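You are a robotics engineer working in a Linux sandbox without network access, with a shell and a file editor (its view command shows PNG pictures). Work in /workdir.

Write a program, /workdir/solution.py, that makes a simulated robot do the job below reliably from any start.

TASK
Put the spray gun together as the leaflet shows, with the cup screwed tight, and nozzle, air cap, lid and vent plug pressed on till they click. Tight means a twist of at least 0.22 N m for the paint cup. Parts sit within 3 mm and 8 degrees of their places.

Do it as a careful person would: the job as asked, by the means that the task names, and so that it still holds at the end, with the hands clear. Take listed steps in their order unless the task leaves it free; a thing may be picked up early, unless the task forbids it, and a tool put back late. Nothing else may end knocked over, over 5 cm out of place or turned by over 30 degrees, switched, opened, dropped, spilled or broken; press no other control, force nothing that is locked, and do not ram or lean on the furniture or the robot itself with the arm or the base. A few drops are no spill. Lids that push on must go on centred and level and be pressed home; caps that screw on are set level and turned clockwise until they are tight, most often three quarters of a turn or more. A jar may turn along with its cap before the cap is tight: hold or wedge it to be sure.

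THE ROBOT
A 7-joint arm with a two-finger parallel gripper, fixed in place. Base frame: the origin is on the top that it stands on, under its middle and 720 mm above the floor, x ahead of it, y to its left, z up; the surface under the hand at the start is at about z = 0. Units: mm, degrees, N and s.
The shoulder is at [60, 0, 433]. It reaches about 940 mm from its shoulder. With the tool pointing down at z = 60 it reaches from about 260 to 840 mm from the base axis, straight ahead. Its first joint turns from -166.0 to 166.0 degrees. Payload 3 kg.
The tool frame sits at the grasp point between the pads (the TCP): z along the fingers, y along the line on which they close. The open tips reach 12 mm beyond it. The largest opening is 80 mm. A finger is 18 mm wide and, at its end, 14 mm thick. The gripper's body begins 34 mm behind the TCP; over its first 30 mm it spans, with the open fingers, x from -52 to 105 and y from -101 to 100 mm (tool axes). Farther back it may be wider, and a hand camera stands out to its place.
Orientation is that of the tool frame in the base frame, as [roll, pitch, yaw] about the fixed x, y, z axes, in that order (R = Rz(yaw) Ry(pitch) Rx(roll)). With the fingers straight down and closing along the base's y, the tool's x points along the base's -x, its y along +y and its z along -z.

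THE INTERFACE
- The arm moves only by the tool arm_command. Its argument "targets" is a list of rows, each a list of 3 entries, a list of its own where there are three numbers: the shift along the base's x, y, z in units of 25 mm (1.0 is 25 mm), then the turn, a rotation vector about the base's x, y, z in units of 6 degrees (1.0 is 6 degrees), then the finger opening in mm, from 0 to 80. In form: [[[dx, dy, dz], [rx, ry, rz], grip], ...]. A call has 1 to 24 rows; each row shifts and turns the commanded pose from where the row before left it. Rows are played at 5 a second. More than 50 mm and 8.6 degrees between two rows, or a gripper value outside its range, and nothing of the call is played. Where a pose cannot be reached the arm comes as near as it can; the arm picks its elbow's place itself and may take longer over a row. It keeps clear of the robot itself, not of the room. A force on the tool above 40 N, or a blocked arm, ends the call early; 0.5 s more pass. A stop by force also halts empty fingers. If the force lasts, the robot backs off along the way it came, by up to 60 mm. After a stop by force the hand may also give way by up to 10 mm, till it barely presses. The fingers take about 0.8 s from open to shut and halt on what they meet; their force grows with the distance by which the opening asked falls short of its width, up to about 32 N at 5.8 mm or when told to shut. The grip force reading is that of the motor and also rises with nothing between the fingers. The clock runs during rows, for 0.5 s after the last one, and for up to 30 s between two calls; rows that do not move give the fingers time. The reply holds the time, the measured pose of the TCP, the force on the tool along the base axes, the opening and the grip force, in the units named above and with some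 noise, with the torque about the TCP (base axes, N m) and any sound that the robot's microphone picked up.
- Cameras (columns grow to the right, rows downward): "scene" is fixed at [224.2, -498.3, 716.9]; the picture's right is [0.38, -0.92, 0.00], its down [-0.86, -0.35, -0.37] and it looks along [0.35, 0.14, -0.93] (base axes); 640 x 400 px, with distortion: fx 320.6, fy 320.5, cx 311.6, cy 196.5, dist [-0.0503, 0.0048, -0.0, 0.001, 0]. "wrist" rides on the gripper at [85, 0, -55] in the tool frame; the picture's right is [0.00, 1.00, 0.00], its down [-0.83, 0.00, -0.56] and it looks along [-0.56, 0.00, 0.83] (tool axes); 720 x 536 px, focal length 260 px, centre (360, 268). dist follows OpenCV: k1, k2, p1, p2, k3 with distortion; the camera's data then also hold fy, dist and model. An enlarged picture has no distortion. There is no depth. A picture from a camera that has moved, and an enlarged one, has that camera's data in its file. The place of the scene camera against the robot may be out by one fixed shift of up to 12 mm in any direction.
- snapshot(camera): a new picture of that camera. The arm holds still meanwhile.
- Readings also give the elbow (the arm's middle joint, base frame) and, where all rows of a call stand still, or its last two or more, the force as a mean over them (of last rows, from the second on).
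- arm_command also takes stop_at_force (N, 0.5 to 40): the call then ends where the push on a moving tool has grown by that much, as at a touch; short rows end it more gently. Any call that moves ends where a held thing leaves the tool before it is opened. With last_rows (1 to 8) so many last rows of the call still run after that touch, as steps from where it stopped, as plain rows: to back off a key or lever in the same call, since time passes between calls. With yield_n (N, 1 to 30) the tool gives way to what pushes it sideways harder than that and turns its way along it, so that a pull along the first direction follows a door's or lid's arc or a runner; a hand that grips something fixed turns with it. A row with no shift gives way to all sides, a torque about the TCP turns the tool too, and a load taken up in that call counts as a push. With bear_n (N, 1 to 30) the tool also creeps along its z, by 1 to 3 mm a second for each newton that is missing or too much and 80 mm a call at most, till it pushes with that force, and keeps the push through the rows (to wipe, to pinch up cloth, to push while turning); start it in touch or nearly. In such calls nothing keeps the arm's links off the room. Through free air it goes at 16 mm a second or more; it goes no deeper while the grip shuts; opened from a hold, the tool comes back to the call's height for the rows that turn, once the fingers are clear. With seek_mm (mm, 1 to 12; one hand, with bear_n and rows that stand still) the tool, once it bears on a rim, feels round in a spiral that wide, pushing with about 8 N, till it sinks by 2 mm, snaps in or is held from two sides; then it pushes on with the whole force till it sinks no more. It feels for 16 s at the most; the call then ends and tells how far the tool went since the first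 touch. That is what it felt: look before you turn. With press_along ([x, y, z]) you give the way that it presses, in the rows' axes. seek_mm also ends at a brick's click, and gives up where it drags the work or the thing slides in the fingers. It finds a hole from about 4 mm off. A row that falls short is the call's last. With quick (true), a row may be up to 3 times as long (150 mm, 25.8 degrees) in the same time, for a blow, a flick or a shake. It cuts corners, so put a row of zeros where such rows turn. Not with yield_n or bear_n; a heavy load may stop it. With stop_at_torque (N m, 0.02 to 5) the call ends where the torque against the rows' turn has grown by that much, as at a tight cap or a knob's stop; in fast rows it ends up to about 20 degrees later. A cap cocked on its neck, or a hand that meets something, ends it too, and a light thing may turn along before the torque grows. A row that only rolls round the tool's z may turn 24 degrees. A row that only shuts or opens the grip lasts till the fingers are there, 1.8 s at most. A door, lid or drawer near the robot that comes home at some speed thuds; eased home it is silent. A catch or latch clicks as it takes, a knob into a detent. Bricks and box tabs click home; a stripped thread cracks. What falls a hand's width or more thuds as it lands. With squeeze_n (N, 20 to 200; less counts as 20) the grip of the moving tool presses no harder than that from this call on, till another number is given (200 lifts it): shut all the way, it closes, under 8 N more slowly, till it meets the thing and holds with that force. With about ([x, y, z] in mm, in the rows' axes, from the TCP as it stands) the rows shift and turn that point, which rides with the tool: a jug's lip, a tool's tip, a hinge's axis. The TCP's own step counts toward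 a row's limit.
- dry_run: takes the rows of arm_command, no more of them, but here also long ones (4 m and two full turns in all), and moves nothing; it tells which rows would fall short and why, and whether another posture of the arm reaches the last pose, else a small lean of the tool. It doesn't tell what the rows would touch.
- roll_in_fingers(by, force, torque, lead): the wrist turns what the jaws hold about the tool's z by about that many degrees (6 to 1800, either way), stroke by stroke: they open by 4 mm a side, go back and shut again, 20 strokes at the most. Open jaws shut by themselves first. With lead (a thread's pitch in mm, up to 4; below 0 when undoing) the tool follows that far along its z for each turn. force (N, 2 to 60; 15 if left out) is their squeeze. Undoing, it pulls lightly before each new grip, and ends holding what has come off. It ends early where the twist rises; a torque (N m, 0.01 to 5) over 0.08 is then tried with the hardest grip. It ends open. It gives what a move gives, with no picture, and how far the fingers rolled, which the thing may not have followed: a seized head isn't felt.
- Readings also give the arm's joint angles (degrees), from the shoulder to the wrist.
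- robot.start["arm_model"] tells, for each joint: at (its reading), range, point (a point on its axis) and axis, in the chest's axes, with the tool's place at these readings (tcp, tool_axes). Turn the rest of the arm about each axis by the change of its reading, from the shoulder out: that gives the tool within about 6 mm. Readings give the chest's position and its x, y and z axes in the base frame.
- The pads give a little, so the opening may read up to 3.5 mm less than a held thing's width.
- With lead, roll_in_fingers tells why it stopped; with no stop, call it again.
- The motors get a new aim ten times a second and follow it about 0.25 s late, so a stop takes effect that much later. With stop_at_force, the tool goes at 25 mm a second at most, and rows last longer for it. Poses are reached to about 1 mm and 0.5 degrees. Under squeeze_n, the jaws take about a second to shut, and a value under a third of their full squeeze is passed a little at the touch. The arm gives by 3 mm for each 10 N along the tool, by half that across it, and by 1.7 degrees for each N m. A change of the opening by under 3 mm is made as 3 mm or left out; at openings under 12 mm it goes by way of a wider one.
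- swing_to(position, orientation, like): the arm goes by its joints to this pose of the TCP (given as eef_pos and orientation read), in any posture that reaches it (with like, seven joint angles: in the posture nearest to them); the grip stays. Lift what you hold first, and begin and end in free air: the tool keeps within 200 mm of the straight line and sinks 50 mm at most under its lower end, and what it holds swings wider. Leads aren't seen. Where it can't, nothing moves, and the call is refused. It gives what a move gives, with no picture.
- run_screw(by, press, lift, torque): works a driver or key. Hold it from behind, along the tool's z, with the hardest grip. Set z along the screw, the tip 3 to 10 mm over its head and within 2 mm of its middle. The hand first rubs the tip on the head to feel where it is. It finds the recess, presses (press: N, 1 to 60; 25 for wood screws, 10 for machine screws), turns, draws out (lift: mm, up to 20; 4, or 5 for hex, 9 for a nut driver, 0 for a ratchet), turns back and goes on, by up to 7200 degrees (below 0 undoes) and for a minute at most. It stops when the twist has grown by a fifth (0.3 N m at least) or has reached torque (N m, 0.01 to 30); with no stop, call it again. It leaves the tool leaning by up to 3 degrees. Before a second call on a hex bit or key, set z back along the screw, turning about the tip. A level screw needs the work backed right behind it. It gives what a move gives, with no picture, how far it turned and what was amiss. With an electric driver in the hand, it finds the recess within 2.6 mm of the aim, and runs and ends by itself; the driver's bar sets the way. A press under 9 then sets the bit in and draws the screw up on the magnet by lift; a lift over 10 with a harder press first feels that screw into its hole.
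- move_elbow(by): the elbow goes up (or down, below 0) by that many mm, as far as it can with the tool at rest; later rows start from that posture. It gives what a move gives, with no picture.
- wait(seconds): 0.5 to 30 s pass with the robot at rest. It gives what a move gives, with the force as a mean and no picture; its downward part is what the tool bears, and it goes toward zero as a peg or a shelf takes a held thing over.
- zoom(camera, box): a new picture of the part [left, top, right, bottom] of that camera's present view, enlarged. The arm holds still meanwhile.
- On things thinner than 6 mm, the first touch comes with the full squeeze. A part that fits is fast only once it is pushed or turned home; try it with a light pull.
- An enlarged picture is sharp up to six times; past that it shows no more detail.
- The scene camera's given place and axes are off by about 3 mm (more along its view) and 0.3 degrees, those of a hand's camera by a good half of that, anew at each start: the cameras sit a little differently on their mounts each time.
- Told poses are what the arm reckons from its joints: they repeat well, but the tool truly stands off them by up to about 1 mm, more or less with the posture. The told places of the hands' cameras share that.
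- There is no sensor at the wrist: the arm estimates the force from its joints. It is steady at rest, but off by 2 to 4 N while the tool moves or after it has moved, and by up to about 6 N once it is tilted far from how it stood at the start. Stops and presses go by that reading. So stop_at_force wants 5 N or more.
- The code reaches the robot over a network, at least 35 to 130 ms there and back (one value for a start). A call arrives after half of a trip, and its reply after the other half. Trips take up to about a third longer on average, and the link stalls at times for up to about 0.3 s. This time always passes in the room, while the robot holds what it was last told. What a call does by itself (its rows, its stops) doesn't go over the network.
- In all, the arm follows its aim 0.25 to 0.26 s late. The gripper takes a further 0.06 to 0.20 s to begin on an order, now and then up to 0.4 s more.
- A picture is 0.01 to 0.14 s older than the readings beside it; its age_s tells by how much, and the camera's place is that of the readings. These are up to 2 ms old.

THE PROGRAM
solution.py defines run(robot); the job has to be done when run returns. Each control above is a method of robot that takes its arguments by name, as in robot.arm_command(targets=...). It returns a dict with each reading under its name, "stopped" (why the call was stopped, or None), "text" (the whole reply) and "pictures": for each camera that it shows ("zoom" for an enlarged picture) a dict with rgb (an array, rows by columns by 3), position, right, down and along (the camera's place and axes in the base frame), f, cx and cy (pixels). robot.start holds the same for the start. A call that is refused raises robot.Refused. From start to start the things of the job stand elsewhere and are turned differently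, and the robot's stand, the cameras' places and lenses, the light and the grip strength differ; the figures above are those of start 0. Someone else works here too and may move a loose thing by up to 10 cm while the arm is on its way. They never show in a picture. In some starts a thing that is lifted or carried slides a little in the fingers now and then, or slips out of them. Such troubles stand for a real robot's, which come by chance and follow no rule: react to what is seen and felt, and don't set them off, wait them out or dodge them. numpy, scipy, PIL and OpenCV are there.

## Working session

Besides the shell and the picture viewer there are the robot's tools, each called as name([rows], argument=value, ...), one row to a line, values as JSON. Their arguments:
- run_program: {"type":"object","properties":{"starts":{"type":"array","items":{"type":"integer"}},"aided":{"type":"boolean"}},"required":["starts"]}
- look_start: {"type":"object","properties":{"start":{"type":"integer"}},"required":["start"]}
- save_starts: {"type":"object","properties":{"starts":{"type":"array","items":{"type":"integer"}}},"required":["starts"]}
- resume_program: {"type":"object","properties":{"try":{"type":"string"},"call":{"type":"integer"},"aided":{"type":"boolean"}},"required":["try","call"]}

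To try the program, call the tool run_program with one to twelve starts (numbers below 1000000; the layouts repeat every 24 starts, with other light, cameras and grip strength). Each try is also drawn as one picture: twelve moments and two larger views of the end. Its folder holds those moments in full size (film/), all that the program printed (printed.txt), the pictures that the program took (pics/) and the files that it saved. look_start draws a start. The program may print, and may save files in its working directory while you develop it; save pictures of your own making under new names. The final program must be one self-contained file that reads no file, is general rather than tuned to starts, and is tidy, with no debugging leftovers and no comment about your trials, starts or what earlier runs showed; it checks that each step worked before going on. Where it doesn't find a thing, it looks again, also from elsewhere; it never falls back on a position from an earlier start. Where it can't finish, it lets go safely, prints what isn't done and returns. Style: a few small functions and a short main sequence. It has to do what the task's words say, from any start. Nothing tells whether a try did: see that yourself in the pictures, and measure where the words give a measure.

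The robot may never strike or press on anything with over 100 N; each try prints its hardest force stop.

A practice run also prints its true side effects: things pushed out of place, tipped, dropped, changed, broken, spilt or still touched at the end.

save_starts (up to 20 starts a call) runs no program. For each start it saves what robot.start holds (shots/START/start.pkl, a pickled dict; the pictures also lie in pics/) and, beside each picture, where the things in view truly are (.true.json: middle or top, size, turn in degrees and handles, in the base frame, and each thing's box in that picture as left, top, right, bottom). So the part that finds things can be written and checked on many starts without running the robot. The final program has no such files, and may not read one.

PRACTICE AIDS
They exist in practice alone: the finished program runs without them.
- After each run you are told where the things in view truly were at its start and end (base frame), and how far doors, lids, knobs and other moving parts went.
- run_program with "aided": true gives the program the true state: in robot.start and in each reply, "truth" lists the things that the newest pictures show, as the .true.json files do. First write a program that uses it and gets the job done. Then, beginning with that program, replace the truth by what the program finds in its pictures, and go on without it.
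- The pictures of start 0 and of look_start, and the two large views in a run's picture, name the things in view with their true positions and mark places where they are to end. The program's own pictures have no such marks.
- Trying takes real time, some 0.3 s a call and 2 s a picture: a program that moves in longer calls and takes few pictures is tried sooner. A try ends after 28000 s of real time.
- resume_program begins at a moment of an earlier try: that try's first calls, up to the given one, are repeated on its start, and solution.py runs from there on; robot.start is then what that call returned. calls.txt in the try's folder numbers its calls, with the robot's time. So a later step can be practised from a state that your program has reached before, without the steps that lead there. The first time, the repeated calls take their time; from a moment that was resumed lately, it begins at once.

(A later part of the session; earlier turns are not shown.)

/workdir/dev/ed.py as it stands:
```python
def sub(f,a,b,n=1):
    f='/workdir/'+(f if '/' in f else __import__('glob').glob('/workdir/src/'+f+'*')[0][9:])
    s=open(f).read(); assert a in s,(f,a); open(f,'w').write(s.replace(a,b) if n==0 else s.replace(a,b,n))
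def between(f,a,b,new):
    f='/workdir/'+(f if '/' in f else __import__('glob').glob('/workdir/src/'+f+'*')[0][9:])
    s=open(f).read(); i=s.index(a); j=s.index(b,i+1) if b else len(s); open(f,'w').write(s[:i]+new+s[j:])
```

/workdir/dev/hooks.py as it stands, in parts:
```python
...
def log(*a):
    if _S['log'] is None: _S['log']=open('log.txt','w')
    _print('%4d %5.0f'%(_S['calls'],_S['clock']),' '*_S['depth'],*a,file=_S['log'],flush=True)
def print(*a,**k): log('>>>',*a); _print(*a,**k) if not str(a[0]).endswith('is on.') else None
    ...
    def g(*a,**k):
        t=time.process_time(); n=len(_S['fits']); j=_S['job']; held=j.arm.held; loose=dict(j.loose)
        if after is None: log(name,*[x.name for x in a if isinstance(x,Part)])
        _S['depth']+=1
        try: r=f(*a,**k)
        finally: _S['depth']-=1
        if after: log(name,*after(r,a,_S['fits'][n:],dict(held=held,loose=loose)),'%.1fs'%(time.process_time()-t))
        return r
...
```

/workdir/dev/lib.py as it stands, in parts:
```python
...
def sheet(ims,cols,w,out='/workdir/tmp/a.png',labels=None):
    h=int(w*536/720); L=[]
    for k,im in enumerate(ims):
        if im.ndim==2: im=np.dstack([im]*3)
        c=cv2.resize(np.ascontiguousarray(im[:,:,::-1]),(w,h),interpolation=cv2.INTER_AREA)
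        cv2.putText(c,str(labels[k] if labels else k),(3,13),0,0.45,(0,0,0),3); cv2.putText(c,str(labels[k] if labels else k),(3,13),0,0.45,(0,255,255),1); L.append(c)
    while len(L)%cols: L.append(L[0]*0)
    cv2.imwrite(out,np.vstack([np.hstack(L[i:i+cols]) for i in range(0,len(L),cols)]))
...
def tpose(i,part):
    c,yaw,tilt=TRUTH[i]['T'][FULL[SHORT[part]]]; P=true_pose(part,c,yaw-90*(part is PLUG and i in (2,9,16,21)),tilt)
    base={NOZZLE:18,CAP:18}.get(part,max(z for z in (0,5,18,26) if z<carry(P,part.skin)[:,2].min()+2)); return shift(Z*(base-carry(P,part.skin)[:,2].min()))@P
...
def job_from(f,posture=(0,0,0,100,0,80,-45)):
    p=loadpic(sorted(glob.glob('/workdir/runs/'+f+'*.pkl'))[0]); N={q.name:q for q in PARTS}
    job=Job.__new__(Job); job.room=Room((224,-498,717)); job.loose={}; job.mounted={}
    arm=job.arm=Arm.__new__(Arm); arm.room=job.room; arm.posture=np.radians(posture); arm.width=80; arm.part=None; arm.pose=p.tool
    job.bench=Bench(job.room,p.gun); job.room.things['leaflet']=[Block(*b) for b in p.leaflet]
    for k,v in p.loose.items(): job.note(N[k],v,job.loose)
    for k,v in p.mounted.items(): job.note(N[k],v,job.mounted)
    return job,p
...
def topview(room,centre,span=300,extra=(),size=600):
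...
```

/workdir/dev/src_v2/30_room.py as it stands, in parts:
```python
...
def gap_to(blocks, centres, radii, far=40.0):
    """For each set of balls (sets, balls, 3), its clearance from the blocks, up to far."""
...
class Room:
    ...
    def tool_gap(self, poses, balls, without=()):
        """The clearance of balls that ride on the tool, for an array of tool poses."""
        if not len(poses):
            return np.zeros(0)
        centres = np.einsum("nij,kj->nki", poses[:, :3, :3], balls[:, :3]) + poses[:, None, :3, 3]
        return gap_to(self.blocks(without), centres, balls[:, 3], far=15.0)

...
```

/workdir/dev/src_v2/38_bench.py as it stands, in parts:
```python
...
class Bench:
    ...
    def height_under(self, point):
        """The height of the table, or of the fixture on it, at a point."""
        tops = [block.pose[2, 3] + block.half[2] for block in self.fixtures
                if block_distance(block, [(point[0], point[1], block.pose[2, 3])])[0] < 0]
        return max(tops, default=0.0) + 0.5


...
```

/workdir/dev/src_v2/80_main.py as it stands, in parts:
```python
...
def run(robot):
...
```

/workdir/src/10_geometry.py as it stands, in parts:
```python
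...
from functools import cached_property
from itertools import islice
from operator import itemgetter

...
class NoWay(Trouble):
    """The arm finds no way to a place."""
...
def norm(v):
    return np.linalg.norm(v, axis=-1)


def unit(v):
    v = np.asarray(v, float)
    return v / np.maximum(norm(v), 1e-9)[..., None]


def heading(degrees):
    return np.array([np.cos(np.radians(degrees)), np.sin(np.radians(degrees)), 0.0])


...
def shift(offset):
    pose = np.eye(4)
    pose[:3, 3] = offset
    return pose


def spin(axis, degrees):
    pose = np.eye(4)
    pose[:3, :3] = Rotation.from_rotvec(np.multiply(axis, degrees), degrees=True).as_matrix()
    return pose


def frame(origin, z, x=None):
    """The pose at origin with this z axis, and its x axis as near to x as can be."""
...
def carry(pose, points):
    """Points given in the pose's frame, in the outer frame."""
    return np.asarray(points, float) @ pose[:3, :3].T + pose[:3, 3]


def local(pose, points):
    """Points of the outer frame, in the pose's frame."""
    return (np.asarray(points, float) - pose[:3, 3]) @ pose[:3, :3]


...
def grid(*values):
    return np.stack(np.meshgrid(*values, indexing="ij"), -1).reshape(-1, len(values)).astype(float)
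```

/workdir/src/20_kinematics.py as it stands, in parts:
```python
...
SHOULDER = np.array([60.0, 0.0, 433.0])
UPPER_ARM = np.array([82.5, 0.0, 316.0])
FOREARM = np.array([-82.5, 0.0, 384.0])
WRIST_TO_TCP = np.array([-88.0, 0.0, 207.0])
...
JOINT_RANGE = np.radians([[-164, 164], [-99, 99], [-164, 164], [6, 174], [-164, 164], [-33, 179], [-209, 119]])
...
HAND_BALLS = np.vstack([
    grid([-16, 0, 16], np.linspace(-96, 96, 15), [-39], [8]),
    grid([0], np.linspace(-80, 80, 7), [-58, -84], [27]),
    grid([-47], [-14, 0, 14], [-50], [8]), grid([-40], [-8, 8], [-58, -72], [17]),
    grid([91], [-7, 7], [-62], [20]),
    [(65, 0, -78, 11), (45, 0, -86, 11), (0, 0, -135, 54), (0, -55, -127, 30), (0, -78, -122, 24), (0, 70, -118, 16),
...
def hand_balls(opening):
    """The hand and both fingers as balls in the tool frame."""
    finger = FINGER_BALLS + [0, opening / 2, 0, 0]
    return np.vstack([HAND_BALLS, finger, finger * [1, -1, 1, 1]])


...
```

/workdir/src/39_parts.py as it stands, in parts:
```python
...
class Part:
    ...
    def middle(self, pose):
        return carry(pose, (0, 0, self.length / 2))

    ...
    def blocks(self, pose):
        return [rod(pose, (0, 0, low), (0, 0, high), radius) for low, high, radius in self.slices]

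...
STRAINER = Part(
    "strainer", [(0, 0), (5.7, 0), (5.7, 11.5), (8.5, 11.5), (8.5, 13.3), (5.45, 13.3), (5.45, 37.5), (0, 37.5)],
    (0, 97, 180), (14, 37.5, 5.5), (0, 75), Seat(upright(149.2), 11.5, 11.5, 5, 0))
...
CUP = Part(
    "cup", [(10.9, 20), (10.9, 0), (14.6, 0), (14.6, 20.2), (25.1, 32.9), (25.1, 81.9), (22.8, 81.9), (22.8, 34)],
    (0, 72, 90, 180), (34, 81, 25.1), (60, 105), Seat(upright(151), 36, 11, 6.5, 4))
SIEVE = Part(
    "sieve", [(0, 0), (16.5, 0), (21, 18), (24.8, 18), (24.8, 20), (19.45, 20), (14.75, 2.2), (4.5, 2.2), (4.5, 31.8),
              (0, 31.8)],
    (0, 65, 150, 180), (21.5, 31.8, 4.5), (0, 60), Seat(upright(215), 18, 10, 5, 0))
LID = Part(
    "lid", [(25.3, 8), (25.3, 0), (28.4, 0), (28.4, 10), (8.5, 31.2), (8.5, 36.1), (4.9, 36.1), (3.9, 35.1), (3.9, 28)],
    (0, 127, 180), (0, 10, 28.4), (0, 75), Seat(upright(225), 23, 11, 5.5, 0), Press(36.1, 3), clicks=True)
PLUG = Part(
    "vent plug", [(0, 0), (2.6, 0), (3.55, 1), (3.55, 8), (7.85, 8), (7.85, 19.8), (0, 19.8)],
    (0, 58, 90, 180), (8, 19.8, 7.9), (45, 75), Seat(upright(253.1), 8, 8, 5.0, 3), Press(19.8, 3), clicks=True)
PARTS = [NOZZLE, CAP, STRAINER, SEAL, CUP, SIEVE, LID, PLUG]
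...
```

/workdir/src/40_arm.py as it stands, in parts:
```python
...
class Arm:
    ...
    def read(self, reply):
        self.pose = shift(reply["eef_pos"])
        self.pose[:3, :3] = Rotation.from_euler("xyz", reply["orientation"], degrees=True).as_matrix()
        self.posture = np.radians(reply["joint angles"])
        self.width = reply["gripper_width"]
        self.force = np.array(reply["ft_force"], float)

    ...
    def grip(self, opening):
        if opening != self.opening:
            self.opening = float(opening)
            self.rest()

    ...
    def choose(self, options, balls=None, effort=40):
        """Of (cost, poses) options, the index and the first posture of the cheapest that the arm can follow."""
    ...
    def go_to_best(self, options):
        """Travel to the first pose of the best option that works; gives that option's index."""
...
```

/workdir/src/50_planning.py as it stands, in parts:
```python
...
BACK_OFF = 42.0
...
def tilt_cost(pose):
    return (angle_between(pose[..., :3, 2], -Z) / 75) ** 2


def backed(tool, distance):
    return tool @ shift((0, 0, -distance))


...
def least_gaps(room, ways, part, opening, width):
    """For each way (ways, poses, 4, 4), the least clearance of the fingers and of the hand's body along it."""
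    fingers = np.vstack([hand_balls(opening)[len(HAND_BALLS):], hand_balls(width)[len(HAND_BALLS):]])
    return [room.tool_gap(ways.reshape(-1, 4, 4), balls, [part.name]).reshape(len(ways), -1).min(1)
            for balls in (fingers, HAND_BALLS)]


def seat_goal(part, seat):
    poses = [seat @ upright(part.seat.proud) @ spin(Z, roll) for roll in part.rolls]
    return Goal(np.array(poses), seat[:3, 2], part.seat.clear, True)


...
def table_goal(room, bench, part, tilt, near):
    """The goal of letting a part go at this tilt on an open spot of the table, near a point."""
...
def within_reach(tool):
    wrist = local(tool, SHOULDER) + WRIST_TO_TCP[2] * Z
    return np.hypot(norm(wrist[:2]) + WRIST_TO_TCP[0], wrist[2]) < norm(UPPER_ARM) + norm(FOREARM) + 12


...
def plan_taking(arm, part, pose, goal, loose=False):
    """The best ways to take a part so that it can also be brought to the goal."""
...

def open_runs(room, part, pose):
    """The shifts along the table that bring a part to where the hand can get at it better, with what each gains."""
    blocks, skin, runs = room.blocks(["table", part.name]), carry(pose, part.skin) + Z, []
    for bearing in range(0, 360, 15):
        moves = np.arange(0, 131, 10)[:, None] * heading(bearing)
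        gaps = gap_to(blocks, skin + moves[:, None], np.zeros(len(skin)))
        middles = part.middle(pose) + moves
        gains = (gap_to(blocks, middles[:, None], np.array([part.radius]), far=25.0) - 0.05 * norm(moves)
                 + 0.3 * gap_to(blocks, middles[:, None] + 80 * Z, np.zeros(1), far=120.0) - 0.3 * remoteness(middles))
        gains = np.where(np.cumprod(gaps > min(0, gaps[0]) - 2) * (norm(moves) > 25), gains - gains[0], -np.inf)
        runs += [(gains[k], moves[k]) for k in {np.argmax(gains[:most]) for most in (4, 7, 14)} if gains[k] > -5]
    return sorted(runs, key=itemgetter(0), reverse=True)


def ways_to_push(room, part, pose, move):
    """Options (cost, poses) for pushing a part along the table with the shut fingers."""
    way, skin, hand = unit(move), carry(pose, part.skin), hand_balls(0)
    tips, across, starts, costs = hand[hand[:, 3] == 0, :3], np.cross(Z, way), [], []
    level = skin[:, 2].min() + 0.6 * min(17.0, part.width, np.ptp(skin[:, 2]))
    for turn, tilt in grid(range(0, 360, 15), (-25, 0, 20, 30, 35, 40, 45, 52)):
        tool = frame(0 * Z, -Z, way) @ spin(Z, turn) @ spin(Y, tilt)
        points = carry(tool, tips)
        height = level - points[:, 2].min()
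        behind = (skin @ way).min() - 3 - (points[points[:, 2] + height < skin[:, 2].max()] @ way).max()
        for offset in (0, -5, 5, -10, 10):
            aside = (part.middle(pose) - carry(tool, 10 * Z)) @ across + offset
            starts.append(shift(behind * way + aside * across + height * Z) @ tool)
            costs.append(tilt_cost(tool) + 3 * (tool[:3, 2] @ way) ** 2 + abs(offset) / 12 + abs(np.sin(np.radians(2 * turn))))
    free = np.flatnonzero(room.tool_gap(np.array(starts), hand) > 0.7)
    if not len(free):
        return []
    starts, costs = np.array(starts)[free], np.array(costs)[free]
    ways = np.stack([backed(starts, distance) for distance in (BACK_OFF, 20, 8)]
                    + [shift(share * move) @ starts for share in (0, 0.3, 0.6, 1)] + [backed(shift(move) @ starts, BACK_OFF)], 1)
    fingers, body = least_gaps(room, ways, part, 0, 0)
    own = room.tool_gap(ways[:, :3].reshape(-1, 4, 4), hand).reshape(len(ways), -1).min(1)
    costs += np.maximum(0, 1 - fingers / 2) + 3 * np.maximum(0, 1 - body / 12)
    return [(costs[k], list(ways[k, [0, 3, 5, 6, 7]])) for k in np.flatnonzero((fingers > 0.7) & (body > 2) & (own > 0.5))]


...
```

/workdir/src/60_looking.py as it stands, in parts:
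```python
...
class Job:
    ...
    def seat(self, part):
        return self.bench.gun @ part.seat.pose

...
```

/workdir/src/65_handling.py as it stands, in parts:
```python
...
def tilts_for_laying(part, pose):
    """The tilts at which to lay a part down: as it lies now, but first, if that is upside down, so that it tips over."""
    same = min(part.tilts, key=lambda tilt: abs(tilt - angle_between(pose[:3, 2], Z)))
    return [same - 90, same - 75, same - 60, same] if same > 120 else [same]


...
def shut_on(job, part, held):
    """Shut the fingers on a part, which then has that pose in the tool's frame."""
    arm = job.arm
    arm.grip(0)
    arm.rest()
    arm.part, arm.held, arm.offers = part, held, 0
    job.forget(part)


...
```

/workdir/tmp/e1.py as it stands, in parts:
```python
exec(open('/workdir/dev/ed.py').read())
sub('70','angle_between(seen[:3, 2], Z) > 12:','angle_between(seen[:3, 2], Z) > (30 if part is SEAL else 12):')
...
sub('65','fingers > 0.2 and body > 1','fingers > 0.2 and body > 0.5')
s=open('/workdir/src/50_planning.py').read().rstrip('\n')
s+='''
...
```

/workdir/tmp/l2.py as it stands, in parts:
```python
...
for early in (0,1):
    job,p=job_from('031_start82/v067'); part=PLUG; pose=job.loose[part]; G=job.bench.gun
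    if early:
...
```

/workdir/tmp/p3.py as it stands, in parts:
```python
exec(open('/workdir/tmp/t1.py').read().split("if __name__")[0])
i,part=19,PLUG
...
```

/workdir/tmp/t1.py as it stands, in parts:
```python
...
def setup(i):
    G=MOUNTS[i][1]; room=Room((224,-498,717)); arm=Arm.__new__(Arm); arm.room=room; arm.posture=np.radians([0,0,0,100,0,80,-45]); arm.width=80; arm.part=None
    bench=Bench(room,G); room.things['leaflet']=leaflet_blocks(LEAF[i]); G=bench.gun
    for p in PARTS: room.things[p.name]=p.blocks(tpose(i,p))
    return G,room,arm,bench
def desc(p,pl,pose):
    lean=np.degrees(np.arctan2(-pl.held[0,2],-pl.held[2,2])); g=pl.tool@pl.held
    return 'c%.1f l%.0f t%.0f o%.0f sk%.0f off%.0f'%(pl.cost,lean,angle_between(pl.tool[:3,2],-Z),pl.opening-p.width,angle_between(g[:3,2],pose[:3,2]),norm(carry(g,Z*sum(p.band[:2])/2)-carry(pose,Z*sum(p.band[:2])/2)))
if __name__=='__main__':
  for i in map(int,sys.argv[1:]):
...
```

View /workdir/tmp/a.png

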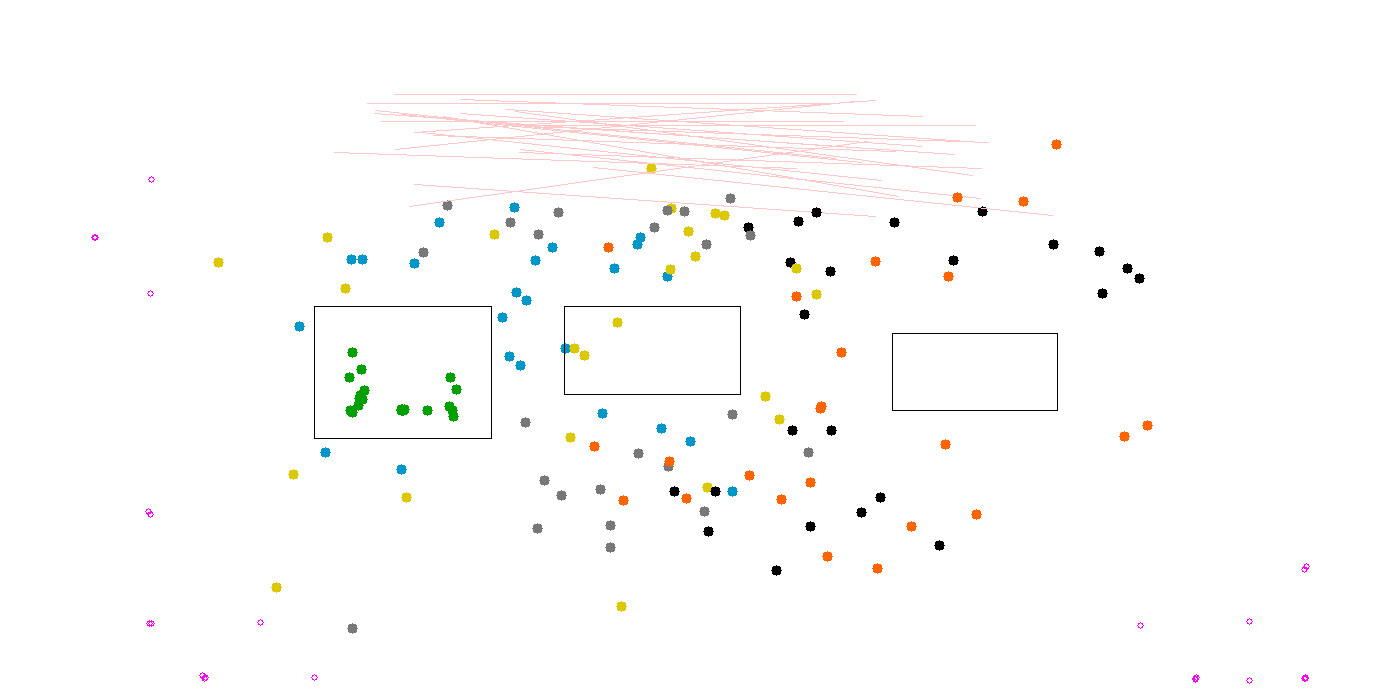

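```bash
cd /workdir; export OMP_NUM_THREADS=1 OPENBLAS_NUM_THREADS=1; cat > tmp/e.py <<'E'
exec(open('/workdir/dev/ed.py').read())
s=open('/workdir/src/50_planning.py').read()
k=s.index('def ways_to_push')
s=s[:k]+'''PUSHING_ATTITUDES = np.array([spin(X, 180) @ spin(Z, turn) @ spin(Y, tilt)
                              for turn, tilt in grid(range(0, 360, 15), (-28, -15, 0, 15, 28, 35, 42, 50))])


def ways_to_push(room, part, pose, move, opening, side):
    """Options (cost, poses) for pushing a part along the table with the finger on that side, or with both (side 0)."""
    way, skin, hand = unit(move), carry(pose, part.skin), hand_balls(opening)
    starts, across = frame(0 * Z, Z, way) @ PUSHING_ATTITUDES, np.cross(Z, way)
    tips = hand[(hand[:, 3] == 0) & (side * hand[:, 1] >= 0), :3] @ starts[:, :3, :3].transpose(0, 2, 1)
    heights = skin[:, 2].min() + 0.6 * min(17.0, part.width, np.ptp(skin[:, 2])) - tips[..., 2].min(1)
    low = tips[..., 2] + heights[:, None] < max(skin[:, 2].max(), skin[:, 2].min() + 8)
    behind = (skin @ way).min() - 3 - np.where(low, tips @ way, -np.inf).max(1)
    aside = (part.middle(pose) - np.average(tips, 1, np.dstack([low] * 3))) @ across
    starts[:, :3, 3] = np.column_stack([behind, aside, heights]) @ [way, across, Z]
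    costs = tilt_cost(starts) + 3 * (starts[:, :3, 2] @ way) ** 2 + 2 * np.abs(starts[:, :3, 1] @ way * (starts[:, :3, 1] @ across))
    offsets = (0, -4, 4) if side else (0, -5, 5, -10, 10)
    starts = np.concatenate([shift(offset * across) @ starts for offset in offsets])
    costs = np.concatenate([costs + abs(offset) / 12 + abs(side) / 2 for offset in offsets])
    ways = np.stack([backed(starts, distance) for distance in (BACK_OFF, 20, 8)]
                    + [shift(share * move) @ starts for share in (0, 0.25, 0.5, 0.75, 1)] + [backed(shift(move) @ starts, BACK_OFF)], 1)
    for step, balls in ((3, hand[::7]), (7, hand[::7]), (3, hand), (2, hand), (1, hand)):
        free = room.tool_gap(ways[:, step], balls, [part.name] * (step > 3)) > 0.5
        ways, costs = ways[free], costs[free]
    ways, costs = ways[np.argsort(costs)[:80]], np.sort(costs)[:80]
    if not len(ways):
        return []
    fingers, body = least_gaps(room, ways, part, opening, opening)
    costs += np.maximum(0, 1 - fingers / 2) + 3 * np.maximum(0, 1 - body / 12)
    return [(costs[k], list(ways[k, [0, 3, 5, 7, 8]])) for k in np.argsort(costs) if fingers[k] > 0.7 and body[k] > 2][:25]


def plan_pushing(arm, part, pose):
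    """The best ways to push a part to where it can be taken, as (cost, opening, poses)."""
    found = []
    for gain, move in open_runs(arm.room, part, pose):
        if found and -gain / 8 > min(found, key=itemgetter(0))[0] - 1:
            break
        for opening, side in ((0, 0), (80, 1), (80, -1)):
            options = ways_to_push(arm.room, part, pose, move, opening, side)
            found += [(cost - gain / 8, opening, options[k][1]) for cost, k, _ in arm.choose(options, hand_balls(opening), 2)]
    return sorted(found, key=itemgetter(0))

'''
open('/workdir/src/50_planning.py','w').write(s)
sub('10','from itertools import islice\n','')
sub('65','''    arm.grip(0)
    options = plan_pushing(job.room, part, pose)
    _, start, _, end, _ = options[arm.go_to_best(options)][1]
''','''    pushes = plan_pushing(arm, part, pose)
    if not pushes:
        raise NoWay("there is no way to take it or to push it")
    arm.grip(pushes[0][1])
    options = [(cost, poses) for cost, opening, poses in pushes if opening == arm.opening]
    _, start, _, end, _ = options[arm.go_to_best(options)][1]
''')
E
python3 tmp/e.py; cat > tmp/p2.py <<'E'
exec(open('/workdir/tmp/t1.py').read().split("if __name__")[0])
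def solve(arm,bench,part,pose,say=print):
    room=arm.room; G=bench.gun
    for rep in range(4):
        room.things[part.name]=part.blocks(pose); arm.width=80; t=time.time()
        d=plan_taking(arm,part,pose,seat_goal(part,G@part.seat.pose))
        if d and d[0].cost<8: return 'p'*rep+'D'
        m=plan_taking(arm,part,pose,table_goal(room,bench,part,tilts_for_laying(part,pose)[0],pose[:3,3]),True)
        if d or m:
            say('   direct',desc(part,d[0],pose) if d else None,'move',desc(part,m[0],pose) if m else None); return 'p'*rep+('m' if m and (not d or m[0].cost<d[0].cost-3) else 'd')
        t1=time.time(); P=plan_pushing(arm,part,pose)
        if not P: say('   no push %.1fs %.1fs'%(t1-t,time.time()-t1)); return 'p'*rep+'X'
        c,o,w=P[0]; say('   push %.1f'%c,o,'move',(w[3]-w[1])[:3,3]@G[:3,:3],'z',w[1][:3,2]@G[:3,:3],'y',w[1][:3,1]@G[:3,:3],'%.1fs %.1fs'%(t1-t,time.time()-t1))
        pose=shift((w[3]-w[1])[:3,3])@pose
    return 'ppppX'
if __name__=='__main__':
    job,p=job_from('031_start82/v067'); print(solve(job.arm,job.bench,PLUG,job.loose[PLUG]))
    for i,part in ((19,PLUG),):
        G,room,arm,bench=setup(i); pose=tpose(i,part)
        for q in PARTS[:PARTS.index(part)]: room.things[q.name]=q.blocks(G@q.seat.pose)
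        print(i,solve(arm,bench,part,pose))
E
python3 tmp/p2.py
```

```text
   push 2.8 80 move [30.   -0.03  0.  ] z [-0. -0. -1.] y [-0.97  0.26 -0.  ] 10.4s 0.7s
   no push 9.7s 0.6s
pX
   push -0.1 80 move [130.     0.28   0.  ] z [-0.67 -0.   -0.74] y [-0.  1. -0.] 6.0s 0.9s
   direct None move c6.1 l75 t15 o16 sk30 off0
19 pm
```

```bash
cd /workdir; export OMP_NUM_THREADS=1 OPENBLAS_NUM_THREADS=1; cat > tmp/l2.py <<'E'
exec(open('/workdir/dev/lib.py').read())
job,p=job_from('031_start82/v067'); part=PLUG; pose=job.loose[part]; G=job.bench.gun; room=job.room
for gain,move in open_runs(room,part,pose):
    print('%.1f'%gain,(move@G[:3,:3]).round(),end=' ')
    for o,s in ((0,0),(80,1),(80,-1)):
        op=ways_to_push(room,part,pose,move,o,s); print(len(op),len(job.arm.choose(op,hand_balls(o),2)),end=' | ')
        if op and o and 0:
            T=op[0][1][1]; print(T[:3,2]@G[:3,:3],T[:3,0]@G[:3,:3],local(G,T[:3,3]))
    print()
E
python3 tmp/l2.py; sed -n '/^def link_balls/,/^def /p' src/20*; sed -n '/^LINK_BALLS/,/^HAND/p' src/20*
```

```text
0.8 [29.  8.  0.] 0 0 | 6 2 | 4 2 | 
0.2 [26. 15.  0.] 0 0 | 6 2 | 4 2 | 
-1.2 [60. -0.  0.] 0 0 | 0 0 | 0 0 | 
-1.5 [30. -0.  0.] 0 0 | 6 2 | 5 2 | 
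def link_balls(postures, tool_balls):
    """For each link, the centres (postures, balls, 3) and the radii of its balls."""
    return [(np.einsum("nij,kj->nki", frames, balls[:, :3]) + origin[:, None], balls[:, 3])
            for frames, origin, balls in zip(*link_frames(postures), LINK_BALLS + [tool_balls])]


def strain(postures):
LINK_BALLS = [np.array(balls, float) for balls in (
    [(0, 0, -190, 60), (0, 0, -130, 58), (0, -30, -60, 58), (0, -70, 0, 58), (0, 0, 0, 58)],
    [(0, 70, 0, 58), (0, 35, 60, 58), (0, 0, 120, 58), (0, 0, 180, 58)],
    [(0, 0, 235, 58), (45, 30, 280, 55), (82, 55, 316, 55)],
    [(0, 0, 0, 55), (0, -55, 0, 55), (-40, -30, 40, 55), (-82, 0, 75, 58), (-82, 0, 120, 58)],
    [(0, 0, -230, 58), (0, 35, -190, 50), (0, 70, -150, 40), (0, 85, -110, 36), (0, 90, -70, 36),
     (0, 85, -30, 42), (0, 80, 0, 50), (0, 35, 0, 52)],
    [(0, 0, 0, 54), (-45, 0, 0, 52), (-52, 0, -38, 48), (-90, 0, -45, 52), (-88, 0, -10, 50), (-88, 0, 25, 50)])]
HAND_BALLS = np.vstack([
```

```bash
cd /workdir; export OMP_NUM_THREADS=1 OPENBLAS_NUM_THREADS=1; cat > tmp/e.py <<'E'
exec(open('/workdir/dev/ed.py').read())
between('50','def open_runs','def ways_to_push','''DOWNWARD = np.array([spin(X, 180) @ spin(Z, turn) @ spin(Y, tilt)
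                     for turn, tilt in grid(range(0, 360, 15), (-28, -15, 0, 15, 28, 35, 42, 50))])


def openness(room, part, middle):
    """How much room the hand and the fingers have round a part whose middle is at that point."""
    tools = shift(middle + 8 * Z) @ DOWNWARD[::3]
    free = (room.tool_gap(tools, HAND_BALLS[::-2], [part.name]) > 3) & [within_reach(tool) for tool in tools]
    beside = gap_to(room.blocks(["table", part.name]), middle[None, None], np.array([part.radius]), far=20.0)[0]
    return 7 * np.sqrt(free.mean()) + beside / 10


def open_runs(room, part, pose):
    """The free shifts of a part along the table, with what each gains in openness, the best first."""
    blocks, skin, runs = room.blocks(["table", part.name]), carry(pose, part.skin) + Z, []
    before = openness(room, part, part.middle(pose))
    for bearing in range(0, 360, 15):
        moves = np.arange(0, 121, 10)[:, None] * heading(bearing)
        gaps = gap_to(blocks, skin + moves[:, None], np.zeros(len(skin)))
        runs += [(openness(room, part, part.middle(pose) + moves[k]) - before - k / 20, moves[k])
                 for k in (3, 5, 8, 12) if gaps[:k + 1].min() > min(0, gaps[0]) - 2]
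    return sorted((run for run in runs if run[0] > -0.5), key=itemgetter(0), reverse=True)


''')
sub('50','PUSHING_ATTITUDES','DOWNWARD')
sub('50','-gain / 8 > min(found, key=itemgetter(0))[0] - 1','-2 * gain > min(found, key=itemgetter(0))[0] - 1')
sub('50','cost - gain / 8, opening','cost - 2 * gain, opening')
E
python3 tmp/e.py; python3 tmp/p2.py; python3 tmp/l2.py | head -12
cat > tmp/p4.py <<'E'
# random placements: p4.py seed0 seed1
exec(open('/workdir/tmp/p2.py').read().split("if __name__=='__main__':\n    job")[0])
def case(seed):
    rng=np.random.default_rng(seed); part=[STRAINER,PLUG,CUP,PLUG,SIEVE,STRAINER,LID,PLUG][seed%8]
    while 1:
        i,j=rng.integers(24,size=2); G,room,arm,bench=setup(i)
        P=tpose(j,part); m=part.middle(P); g=local(MOUNTS[j][1],m); g[:2]+=rng.uniform(-30,30,2); w=carry(G,g)
        pose=shift(w*[1,1,0])@spin(Z,rng.uniform(0,360))@shift(-m*[1,1,0])@P; skin=carry(pose,part.skin)
        pose=shift(Z*(bench.height_under(w)-0.3-skin[:,2].min()))@pose; skin=carry(pose,part.skin)+Z
        if bench.height_under(w)>6 or gap_to(room.blocks([part.name]),skin[None],np.zeros(len(skin)))[0]<0 or norm(w[:2]-SHOULDER[:2])>860: continue
        if -205<w[0]<157 and -138<w[1]<227: continue
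        break
    for q in PARTS[:PARTS.index(part)]: room.things[q.name]=q.blocks(G@q.seat.pose)
    return i,part,pose,arm,bench
if __name__=='__main__':
  for seed in (range(int(sys.argv[1]),int(sys.argv[2])) if len(sys.argv)>2 else map(int,sys.argv[1].split(','))):
    i,part,pose,arm,bench=case(seed); t=time.time(); L=[]
    r=solve(arm,bench,part,pose,say=lambda *a:L.append(' '.join(map(str,a))))
    print(seed,i,part.name.replace(' ',''),r,local(bench.gun,part.middle(pose)).round(),part.middle(pose)[:2].round(),'%.0fs'%(time.time()-t),*(L if len(sys.argv)<3 else L[-1:]),flush=True)
E
(python3 tmp/p4.py 0 200 > tmp/r0.txt 2>&1 &) ; timeout 500 python3 tmp/p4.py 200 400 > tmp/r1.txt 2>&1; cat tmp/r[01].txt | awk '{print $3,$4}' | sort | uniq -c
```

```text
   push 2.5 80 move [28.97 -7.79  0.  ] z [-0. -0. -1.] y [-0.97  0.26  0.  ] 11.8s 3.6s
   no push 8.9s 2.4s
pX
   push 1.9 0 move [-28.96  -7.83   0.  ] z [-0.57 -0.   -0.82] y [-0.  1.  0.] 6.0s 2.2s
   push 3.4 80 move [  0.07 -30.     0.  ] z [-0.77 -0.   -0.64] y [-0.  1.  0.] 6.1s 2.3s
   push 2.3 0 move [-0.07 30.    0.  ] z [-0.77 -0.   -0.64] y [-0.  1. -0.] 6.1s 2.4s
   push 3.4 80 move [  0.07 -30.     0.  ] z [-0.77 -0.   -0.64] y [-0.  1.  0.] 6.2s 2.4s
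19 ppppX
2.6 [-69. -40.   0.] 0 0 | 0 0 | 0 0 | 
2.4 [-120.    0.    0.] 0 0 | 0 0 | 0 0 | 
2.2 [-77. -21.   0.] 0 0 | 0 0 | 0 0 | 
1.1 [-116.   31.    0.] 0 0 | 0 0 | 1 0 | 
1.1 [-80.   0.   0.] 0 0 | 0 0 | 0 0 | 
1.1 [-77.  21.   0.] 0 0 | 0 0 | 3 0 | 
0.7 [-29.   8.   0.] 0 0 | 0 0 | 3 0 | 
0.6 [-15.  26.   0.] 0 0 | 0 0 | 3 1 | 
0.6 [-50.   0.   0.] 0 0 | 0 0 | 0 0 | 
0.6 [-43.  25.   0.] 0 0 | 0 0 | 2 0 | 
0.6 [-48.  13.   0.] 0 0 | 0 0 | 3 0 | 
0.5 [-48. -13.   0.] 0 0 | 1 1 | 0 0 | 
     47 cup D
      1 cup pX
     46 lid D
      1 lid X
      1 lid pD
     48 sieve D
     93 strainer D
      2 strainer X
      1 strainer m
      1 strainer pD
     53 ventplug D
      3 ventplug X
     83 ventplug m
      2 ventplug pD
      2 ventplug pX
      1 ventplug pm
```

```bash
cd /workdir; export OMP_NUM_THREADS=1 OPENBLAS_NUM_THREADS=1; cat > tmp/e.py <<'E'
exec(open('/workdir/dev/ed.py').read())
sub('50','''    free = (room.tool_gap(tools, HAND_BALLS[::-2], [part.name]) > 3) & [within_reach(tool) for tool in tools]
''','''    gaps = np.where([within_reach(tool) for tool in tools], room.tool_gap(tools, HAND_BALLS[::-2], [part.name]), -50)
''')
sub('50','7 * np.sqrt(free.mean()) + beside / 10','3 * np.log(np.exp(gaps / 12).mean()) + beside / 10')
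sub('50','if run[0] > -0.5)','if run[0] > 0)')
E
python3 tmp/e.py; python3 tmp/p2.py;  cat tmp/r[01].txt | awk '$4~/X|p/' | cut -c1-150; S=$(cat tmp/r[01].txt | awk '$4~/X/{print $1}' | paste -sd,); cat > tmp/p5.py <<'E'
exec(open('/workdir/tmp/p4.py').read().split("if __name__=='__main__':\n  for")[0])
ims=[];lab=[]
for seed in map(int,sys.argv[1].split(',')):
    i,part,pose,arm,bench=case(seed); arm.room.things[part.name]=[]
    ims.append(topview(arm.room,part.middle(pose),600,[(carry(pose,part.skin),(0,160,0))],size=600)[76:523]); lab.append('%d %s'%(seed,part.name))
sheet(ims,3,440,labels=lab)
E
python3 tmp/p5.py $S
```

```text
   push 3.3 80 move [-48.31 -12.89   0.  ] z [ 0.18 -0.18 -0.97] y [0.71 0.71 0.  ] 10.8s 1.6s
   direct None move c6.5 l38 t20 o7 sk13 off0
pm
   push 1.8 80 move [ 26.01 -14.94   0.  ] z [-0.77 -0.   -0.64] y [-0.  1. -0.] 6.2s 1.8s
   push -11.1 80 move [104.05 -59.77   0.  ] z [-0.55 -0.15 -0.82] y [-0.26  0.97 -0.  ] 7.2s 1.2s
19 ppD
63 10 ventplug X [-25.  84.   8.] [ 475. -382.] 8s    no push 5.8s 2.1s
78 17 lid X [391.  52.  18.] [ 560. -698.] 15s    no push 0.6s 14.5s
99 22 ventplug X [-255.   80.    8.] [836. 304.] 31s    no push 14.5s 16.0s
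101 7 strainer pD [ 51. -25.  19.] [273. 499.] 19s    push 5.0 80 move [  0.01 -30.     0.  ] z [-0.33 -0.58 -0.74] y [-0.87  0.5   0.  ] 14.3s 3.4s
125 10 strainer X [-5. 79. 19.] [ 456. -377.] 16s    no push 14.2s 2.3s
139 10 ventplug pX [-73.  52.   8.] [ 524. -351.] 21s    no push 7.0s 2.9s
141 9 strainer X [-45.  -5.  24.] [293. 595.] 16s    no push 13.1s 3.1s
169 21 ventplug pm [-107.   -1.   13.] [244. 297.] 11s    direct c10.3 l-105 t15 o12 sk0 off0 move c4.6 l98 t7 o12 sk0 off0
250 9 cup pX [-307. -279.   25.] [ 18. 856.] 49s    no push 2.3s 19.5s
257 18 ventplug pX [-296.   85.    8.] [800. 398.] 46s    no push 0.3s 19.3s
263 20 ventplug pD [-329.   57.    8.] [171. 206.] 9s    push -7.3 0 move [115.84  31.33   0.  ] z [-0.65 -0.17 -0.74] y [-0.26  0.97 -0.  ] 7.1s 1.0s
278 12 lid pD [73. 19. 18.] [489. 113.] 21s    push -5.9 80 move [   0.18 -120.      0.  ] z [-0.38 -0.66 -0.64] y [-0.87  0.5   0.  ] 12.2s 7.4s
289 3 ventplug pD [-366.   -0.    8.] [ 83. 297.] 27s    push -6.8 0 move [ 0. 80.  0.] z [-0.   -0.26 -0.97] y [ 1. -0.  0.] 25.2s 1.4s
369 18 ventplug X [-347. -104.    8.] [702. 568.] 20s    no push 2.5s 17.4s
```

View /workdir/tmp/a.png

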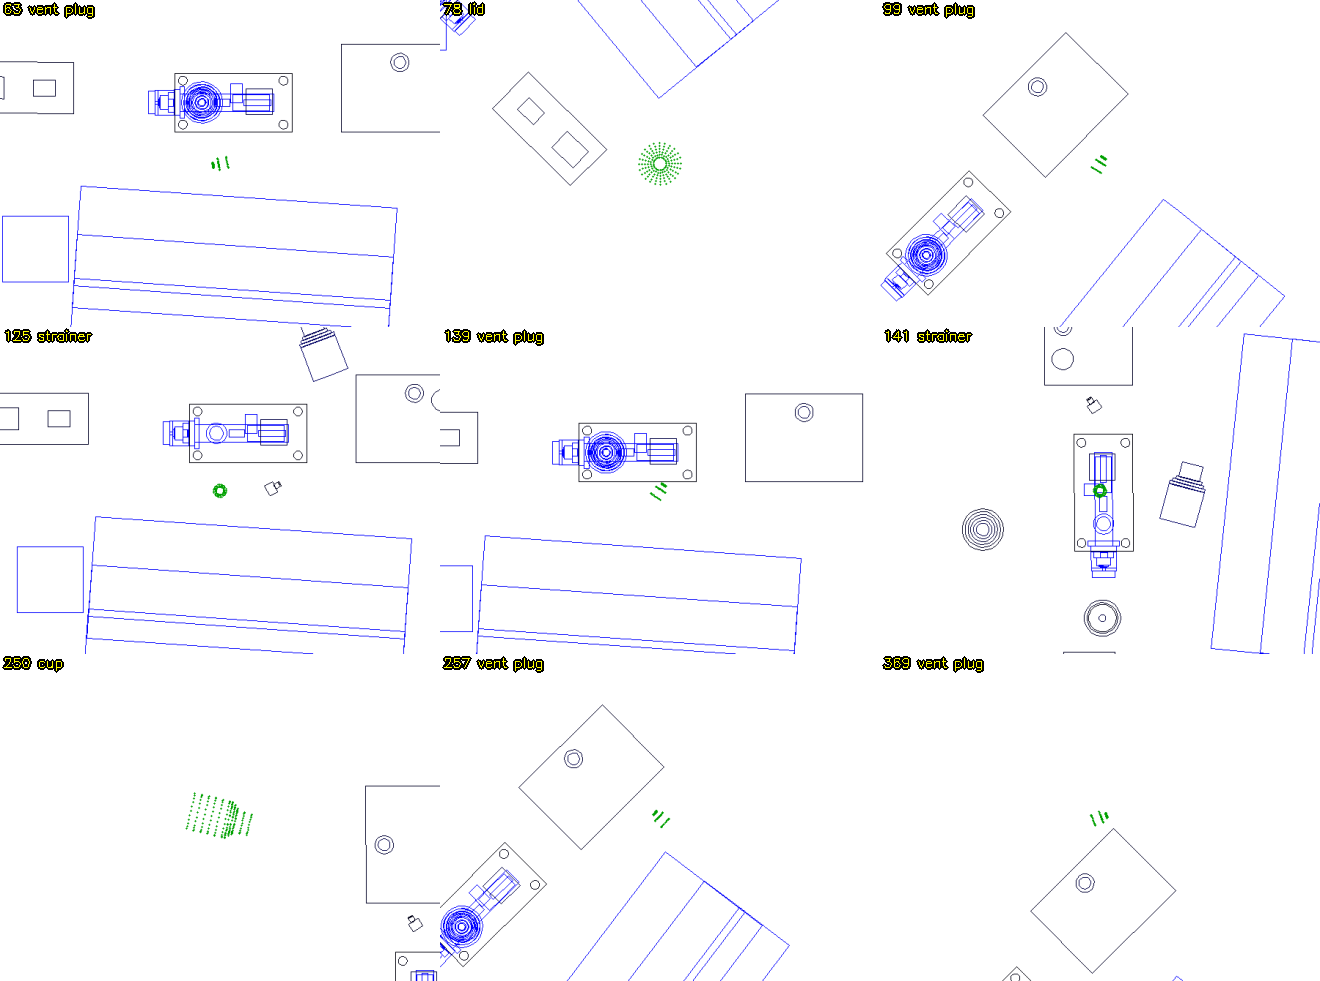

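```bash
cd /workdir; export OMP_NUM_THREADS=1 OPENBLAS_NUM_THREADS=1; cat > tmp/p6.py <<'E'
exec(open('/workdir/tmp/p4.py').read().split("if __name__=='__main__':\n  for")[0])
for seed in map(int,sys.argv[1].split(',')):
    i,part,pose,arm,bench=case(seed); L=[]
    r=solve(arm,bench,part,pose,say=lambda *a:L.append(' '.join(map(str,a))))
    print(seed,part.name,'late',r,L[-1:],flush=True)
    if 'X' in r and part in (LID,PLUG,SIEVE):
        for q in (CUP,SIEVE,LID):
            if q is not part: arm.room.things[q.name]=[]
        r=solve(arm,bench,part,pose,say=lambda *a:L.append(' '.join(map(str,a)))); print('    early',r,L[-1:],flush=True)
E
(python3 tmp/p6.py 63,78,99,125,139 > tmp/r0.txt &) ; python3 tmp/p6.py 141,250,257,369; sleep 20; cat tmp/r0.txt
```

```text
141 strainer late X ['   no push 13.5s 2.9s']
250 cup late X ['   no push 6.7s 21.5s']
257 vent plug late X ['   no push 3.2s 12.1s']
    early X ['   no push 1.8s 11.3s']
369 vent plug late X ['   no push 2.4s 17.3s']
    early X ['   no push 2.1s 17.3s']
63 vent plug late X ['   no push 7.6s 1.8s']
    early X ['   no push 5.9s 1.4s']
78 lid late X ['   no push 2.0s 14.5s']
    early X ['   no push 0.6s 13.7s']
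99 vent plug late X ['   no push 15.9s 16.6s']
    early X ['   no push 13.1s 15.5s']
125 strainer late X ['   no push 16.3s 1.4s']
```

```bash
cd /workdir; export OMP_NUM_THREADS=1 OPENBLAS_NUM_THREADS=1; cat tmp/r0.txt | tail -2; cat > tmp/l4.py <<'E'
exec(open('/workdir/dev/lib.py').read())
R=sorted((round(norm(p.middle(tpose(i,p))-SHOULDER)),round(norm((p.middle(tpose(i,p))-SHOULDER)[:2])),i,p.name) for i in range(24) for p in PARTS)
print(R[::-1][:22]); print(R[:10])
print([ (i,round(local(MOUNTS[i][1],LEAF[i][:3,3])[1])) for i in range(24)])
print(norm(UPPER_ARM),norm(FOREARM),WRIST_TO_TCP,np.degrees(JOINT_RANGE).round())
E
python3 tmp/l4.py; sed -n '/^def follow/,$p' src/20*
```

```text
139 vent plug late pX ['   no push 6.7s 1.0s']
    early m ['   direct None move c9.9 l75 t15 o64 sk0 off28']
[(946, 851, 4, 'strainer'), (942, 846, 1, 'strainer'), (937, 842, 22, 'seal'), (935, 839, 18, 'seal'), (929, 831, 12, 'strainer'), (928, 830, 6, 'lid'), (928, 829, 20, 'sieve'), (917, 819, 7, 'seal'), (904, 807, 4, 'cup'), (900, 793, 22, 'vent plug'), (897, 796, 9, 'seal'), (895, 802, 13, 'air cap'), (895, 802, 6, 'air cap'), (888, 789, 16, 'cup'), (880, 770, 12, 'vent plug'), (879, 775, 21, 'lid'), (873, 778, 17, 'air cap'), (873, 767, 11, 'sieve'), (873, 762, 7, 'vent plug'), (869, 763, 13, 'lid'), (865, 768, 8, 'air cap'), (862, 765, 23, 'air cap')]
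[(437, 143, 14, 'seal'), (444, 163, 15, 'seal'), (444, 197, 1, 'air cap'), (446, 168, 20, 'seal'), (462, 180, 17, 'vent plug'), (463, 184, 19, 'vent plug'), (469, 235, 1, 'nozzle'), (470, 250, 12, 'air cap'), (472, 243, 5, 'seal'), (473, 257, 18, 'air cap')]
[(0, 172), (1, 160), (2, 232), (3, 224), (4, 192), (5, 204), (6, 208), (7, 188), (8, 200), (9, 176), (10, 136), (11, 196), (12, 172), (13, 192), (14, 212), (15, 196), (16, 188), (17, 144), (18, 160), (19, 220), (20, 204), (21, 176), (22, 204), (23, 200)]
326.5918706887849 392.7623327153458 [-88.   0. 207.] [[-164.  164.]
 [ -99.   99.]
 [-164.  164.]
 [   6.  174.]
 [-164.  164.]
 [ -33.  179.]
 [-209.  119.]]
def follow(postures, pose):
    """Move the postures as little as possible to a tool pose nearby; tells which of them got there."""
    for _ in range(6):
        axes, origins = link_frames(postures)
        hinges = [frames[:, :, axis] for frames, axis in zip(axes, JOINT_AXES)]
        jacobian = np.stack([np.hstack([np.cross(hinge, origins[6] - origin), 200 * hinge])
                             for hinge, origin in zip(hinges, origins)], -1)
        turn = Rotation.from_matrix(pose[:3, :3] @ axes[6].transpose(0, 2, 1)).as_rotvec()
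        error = np.hstack([pose[:3, 3] - origins[6], 200 * turn])
        normal = jacobian @ jacobian.transpose(0, 2, 1) + 30 * np.eye(6)
        step = (jacobian.transpose(0, 2, 1) @ np.linalg.solve(normal, error[..., None]))[..., 0]
        postures = postures + step / np.maximum(1, np.abs(step).max(1, keepdims=True) / 0.3)
    return postures, norm(error) < 1.0


def hand_balls(opening):
    """The hand and both fingers as balls in the tool frame."""
    finger = FINGER_BALLS + [0, opening / 2, 0, 0]
    return np.vstack([HAND_BALLS, finger, finger * [1, -1, 1, 1]])


def link_balls(postures, tool_balls):
    """For each link, the centres (postures, balls, 3) and the radii of its balls."""
    return [(np.einsum("nij,kj->nki", frames, balls[:, :3]) + origin[:, None], balls[:, 3])
            for frames, origin, balls in zip(*link_frames(postures), LINK_BALLS + [tool_balls])]


def strain(postures):
    """A cost that favours postures with the elbow up, a straight wrist and room at the limits."""
    room = np.degrees(np.minimum(postures - JOINT_RANGE[:, 0], JOINT_RANGE[:, 1] - postures))
    cramped = (np.maximum(0, 1 - room / [25, 15, 25, 12, 25, 20, 25]) ** 2).sum(1)
    stretched = np.maximum(0, 1 - (np.degrees(postures[:, 3]) - 27) / 25) ** 2
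    return 3 * cramped + 3 * stretched + 0.25 * postures[:, 2] ** 2 + 0.2 * postures[:, 4] ** 2
```

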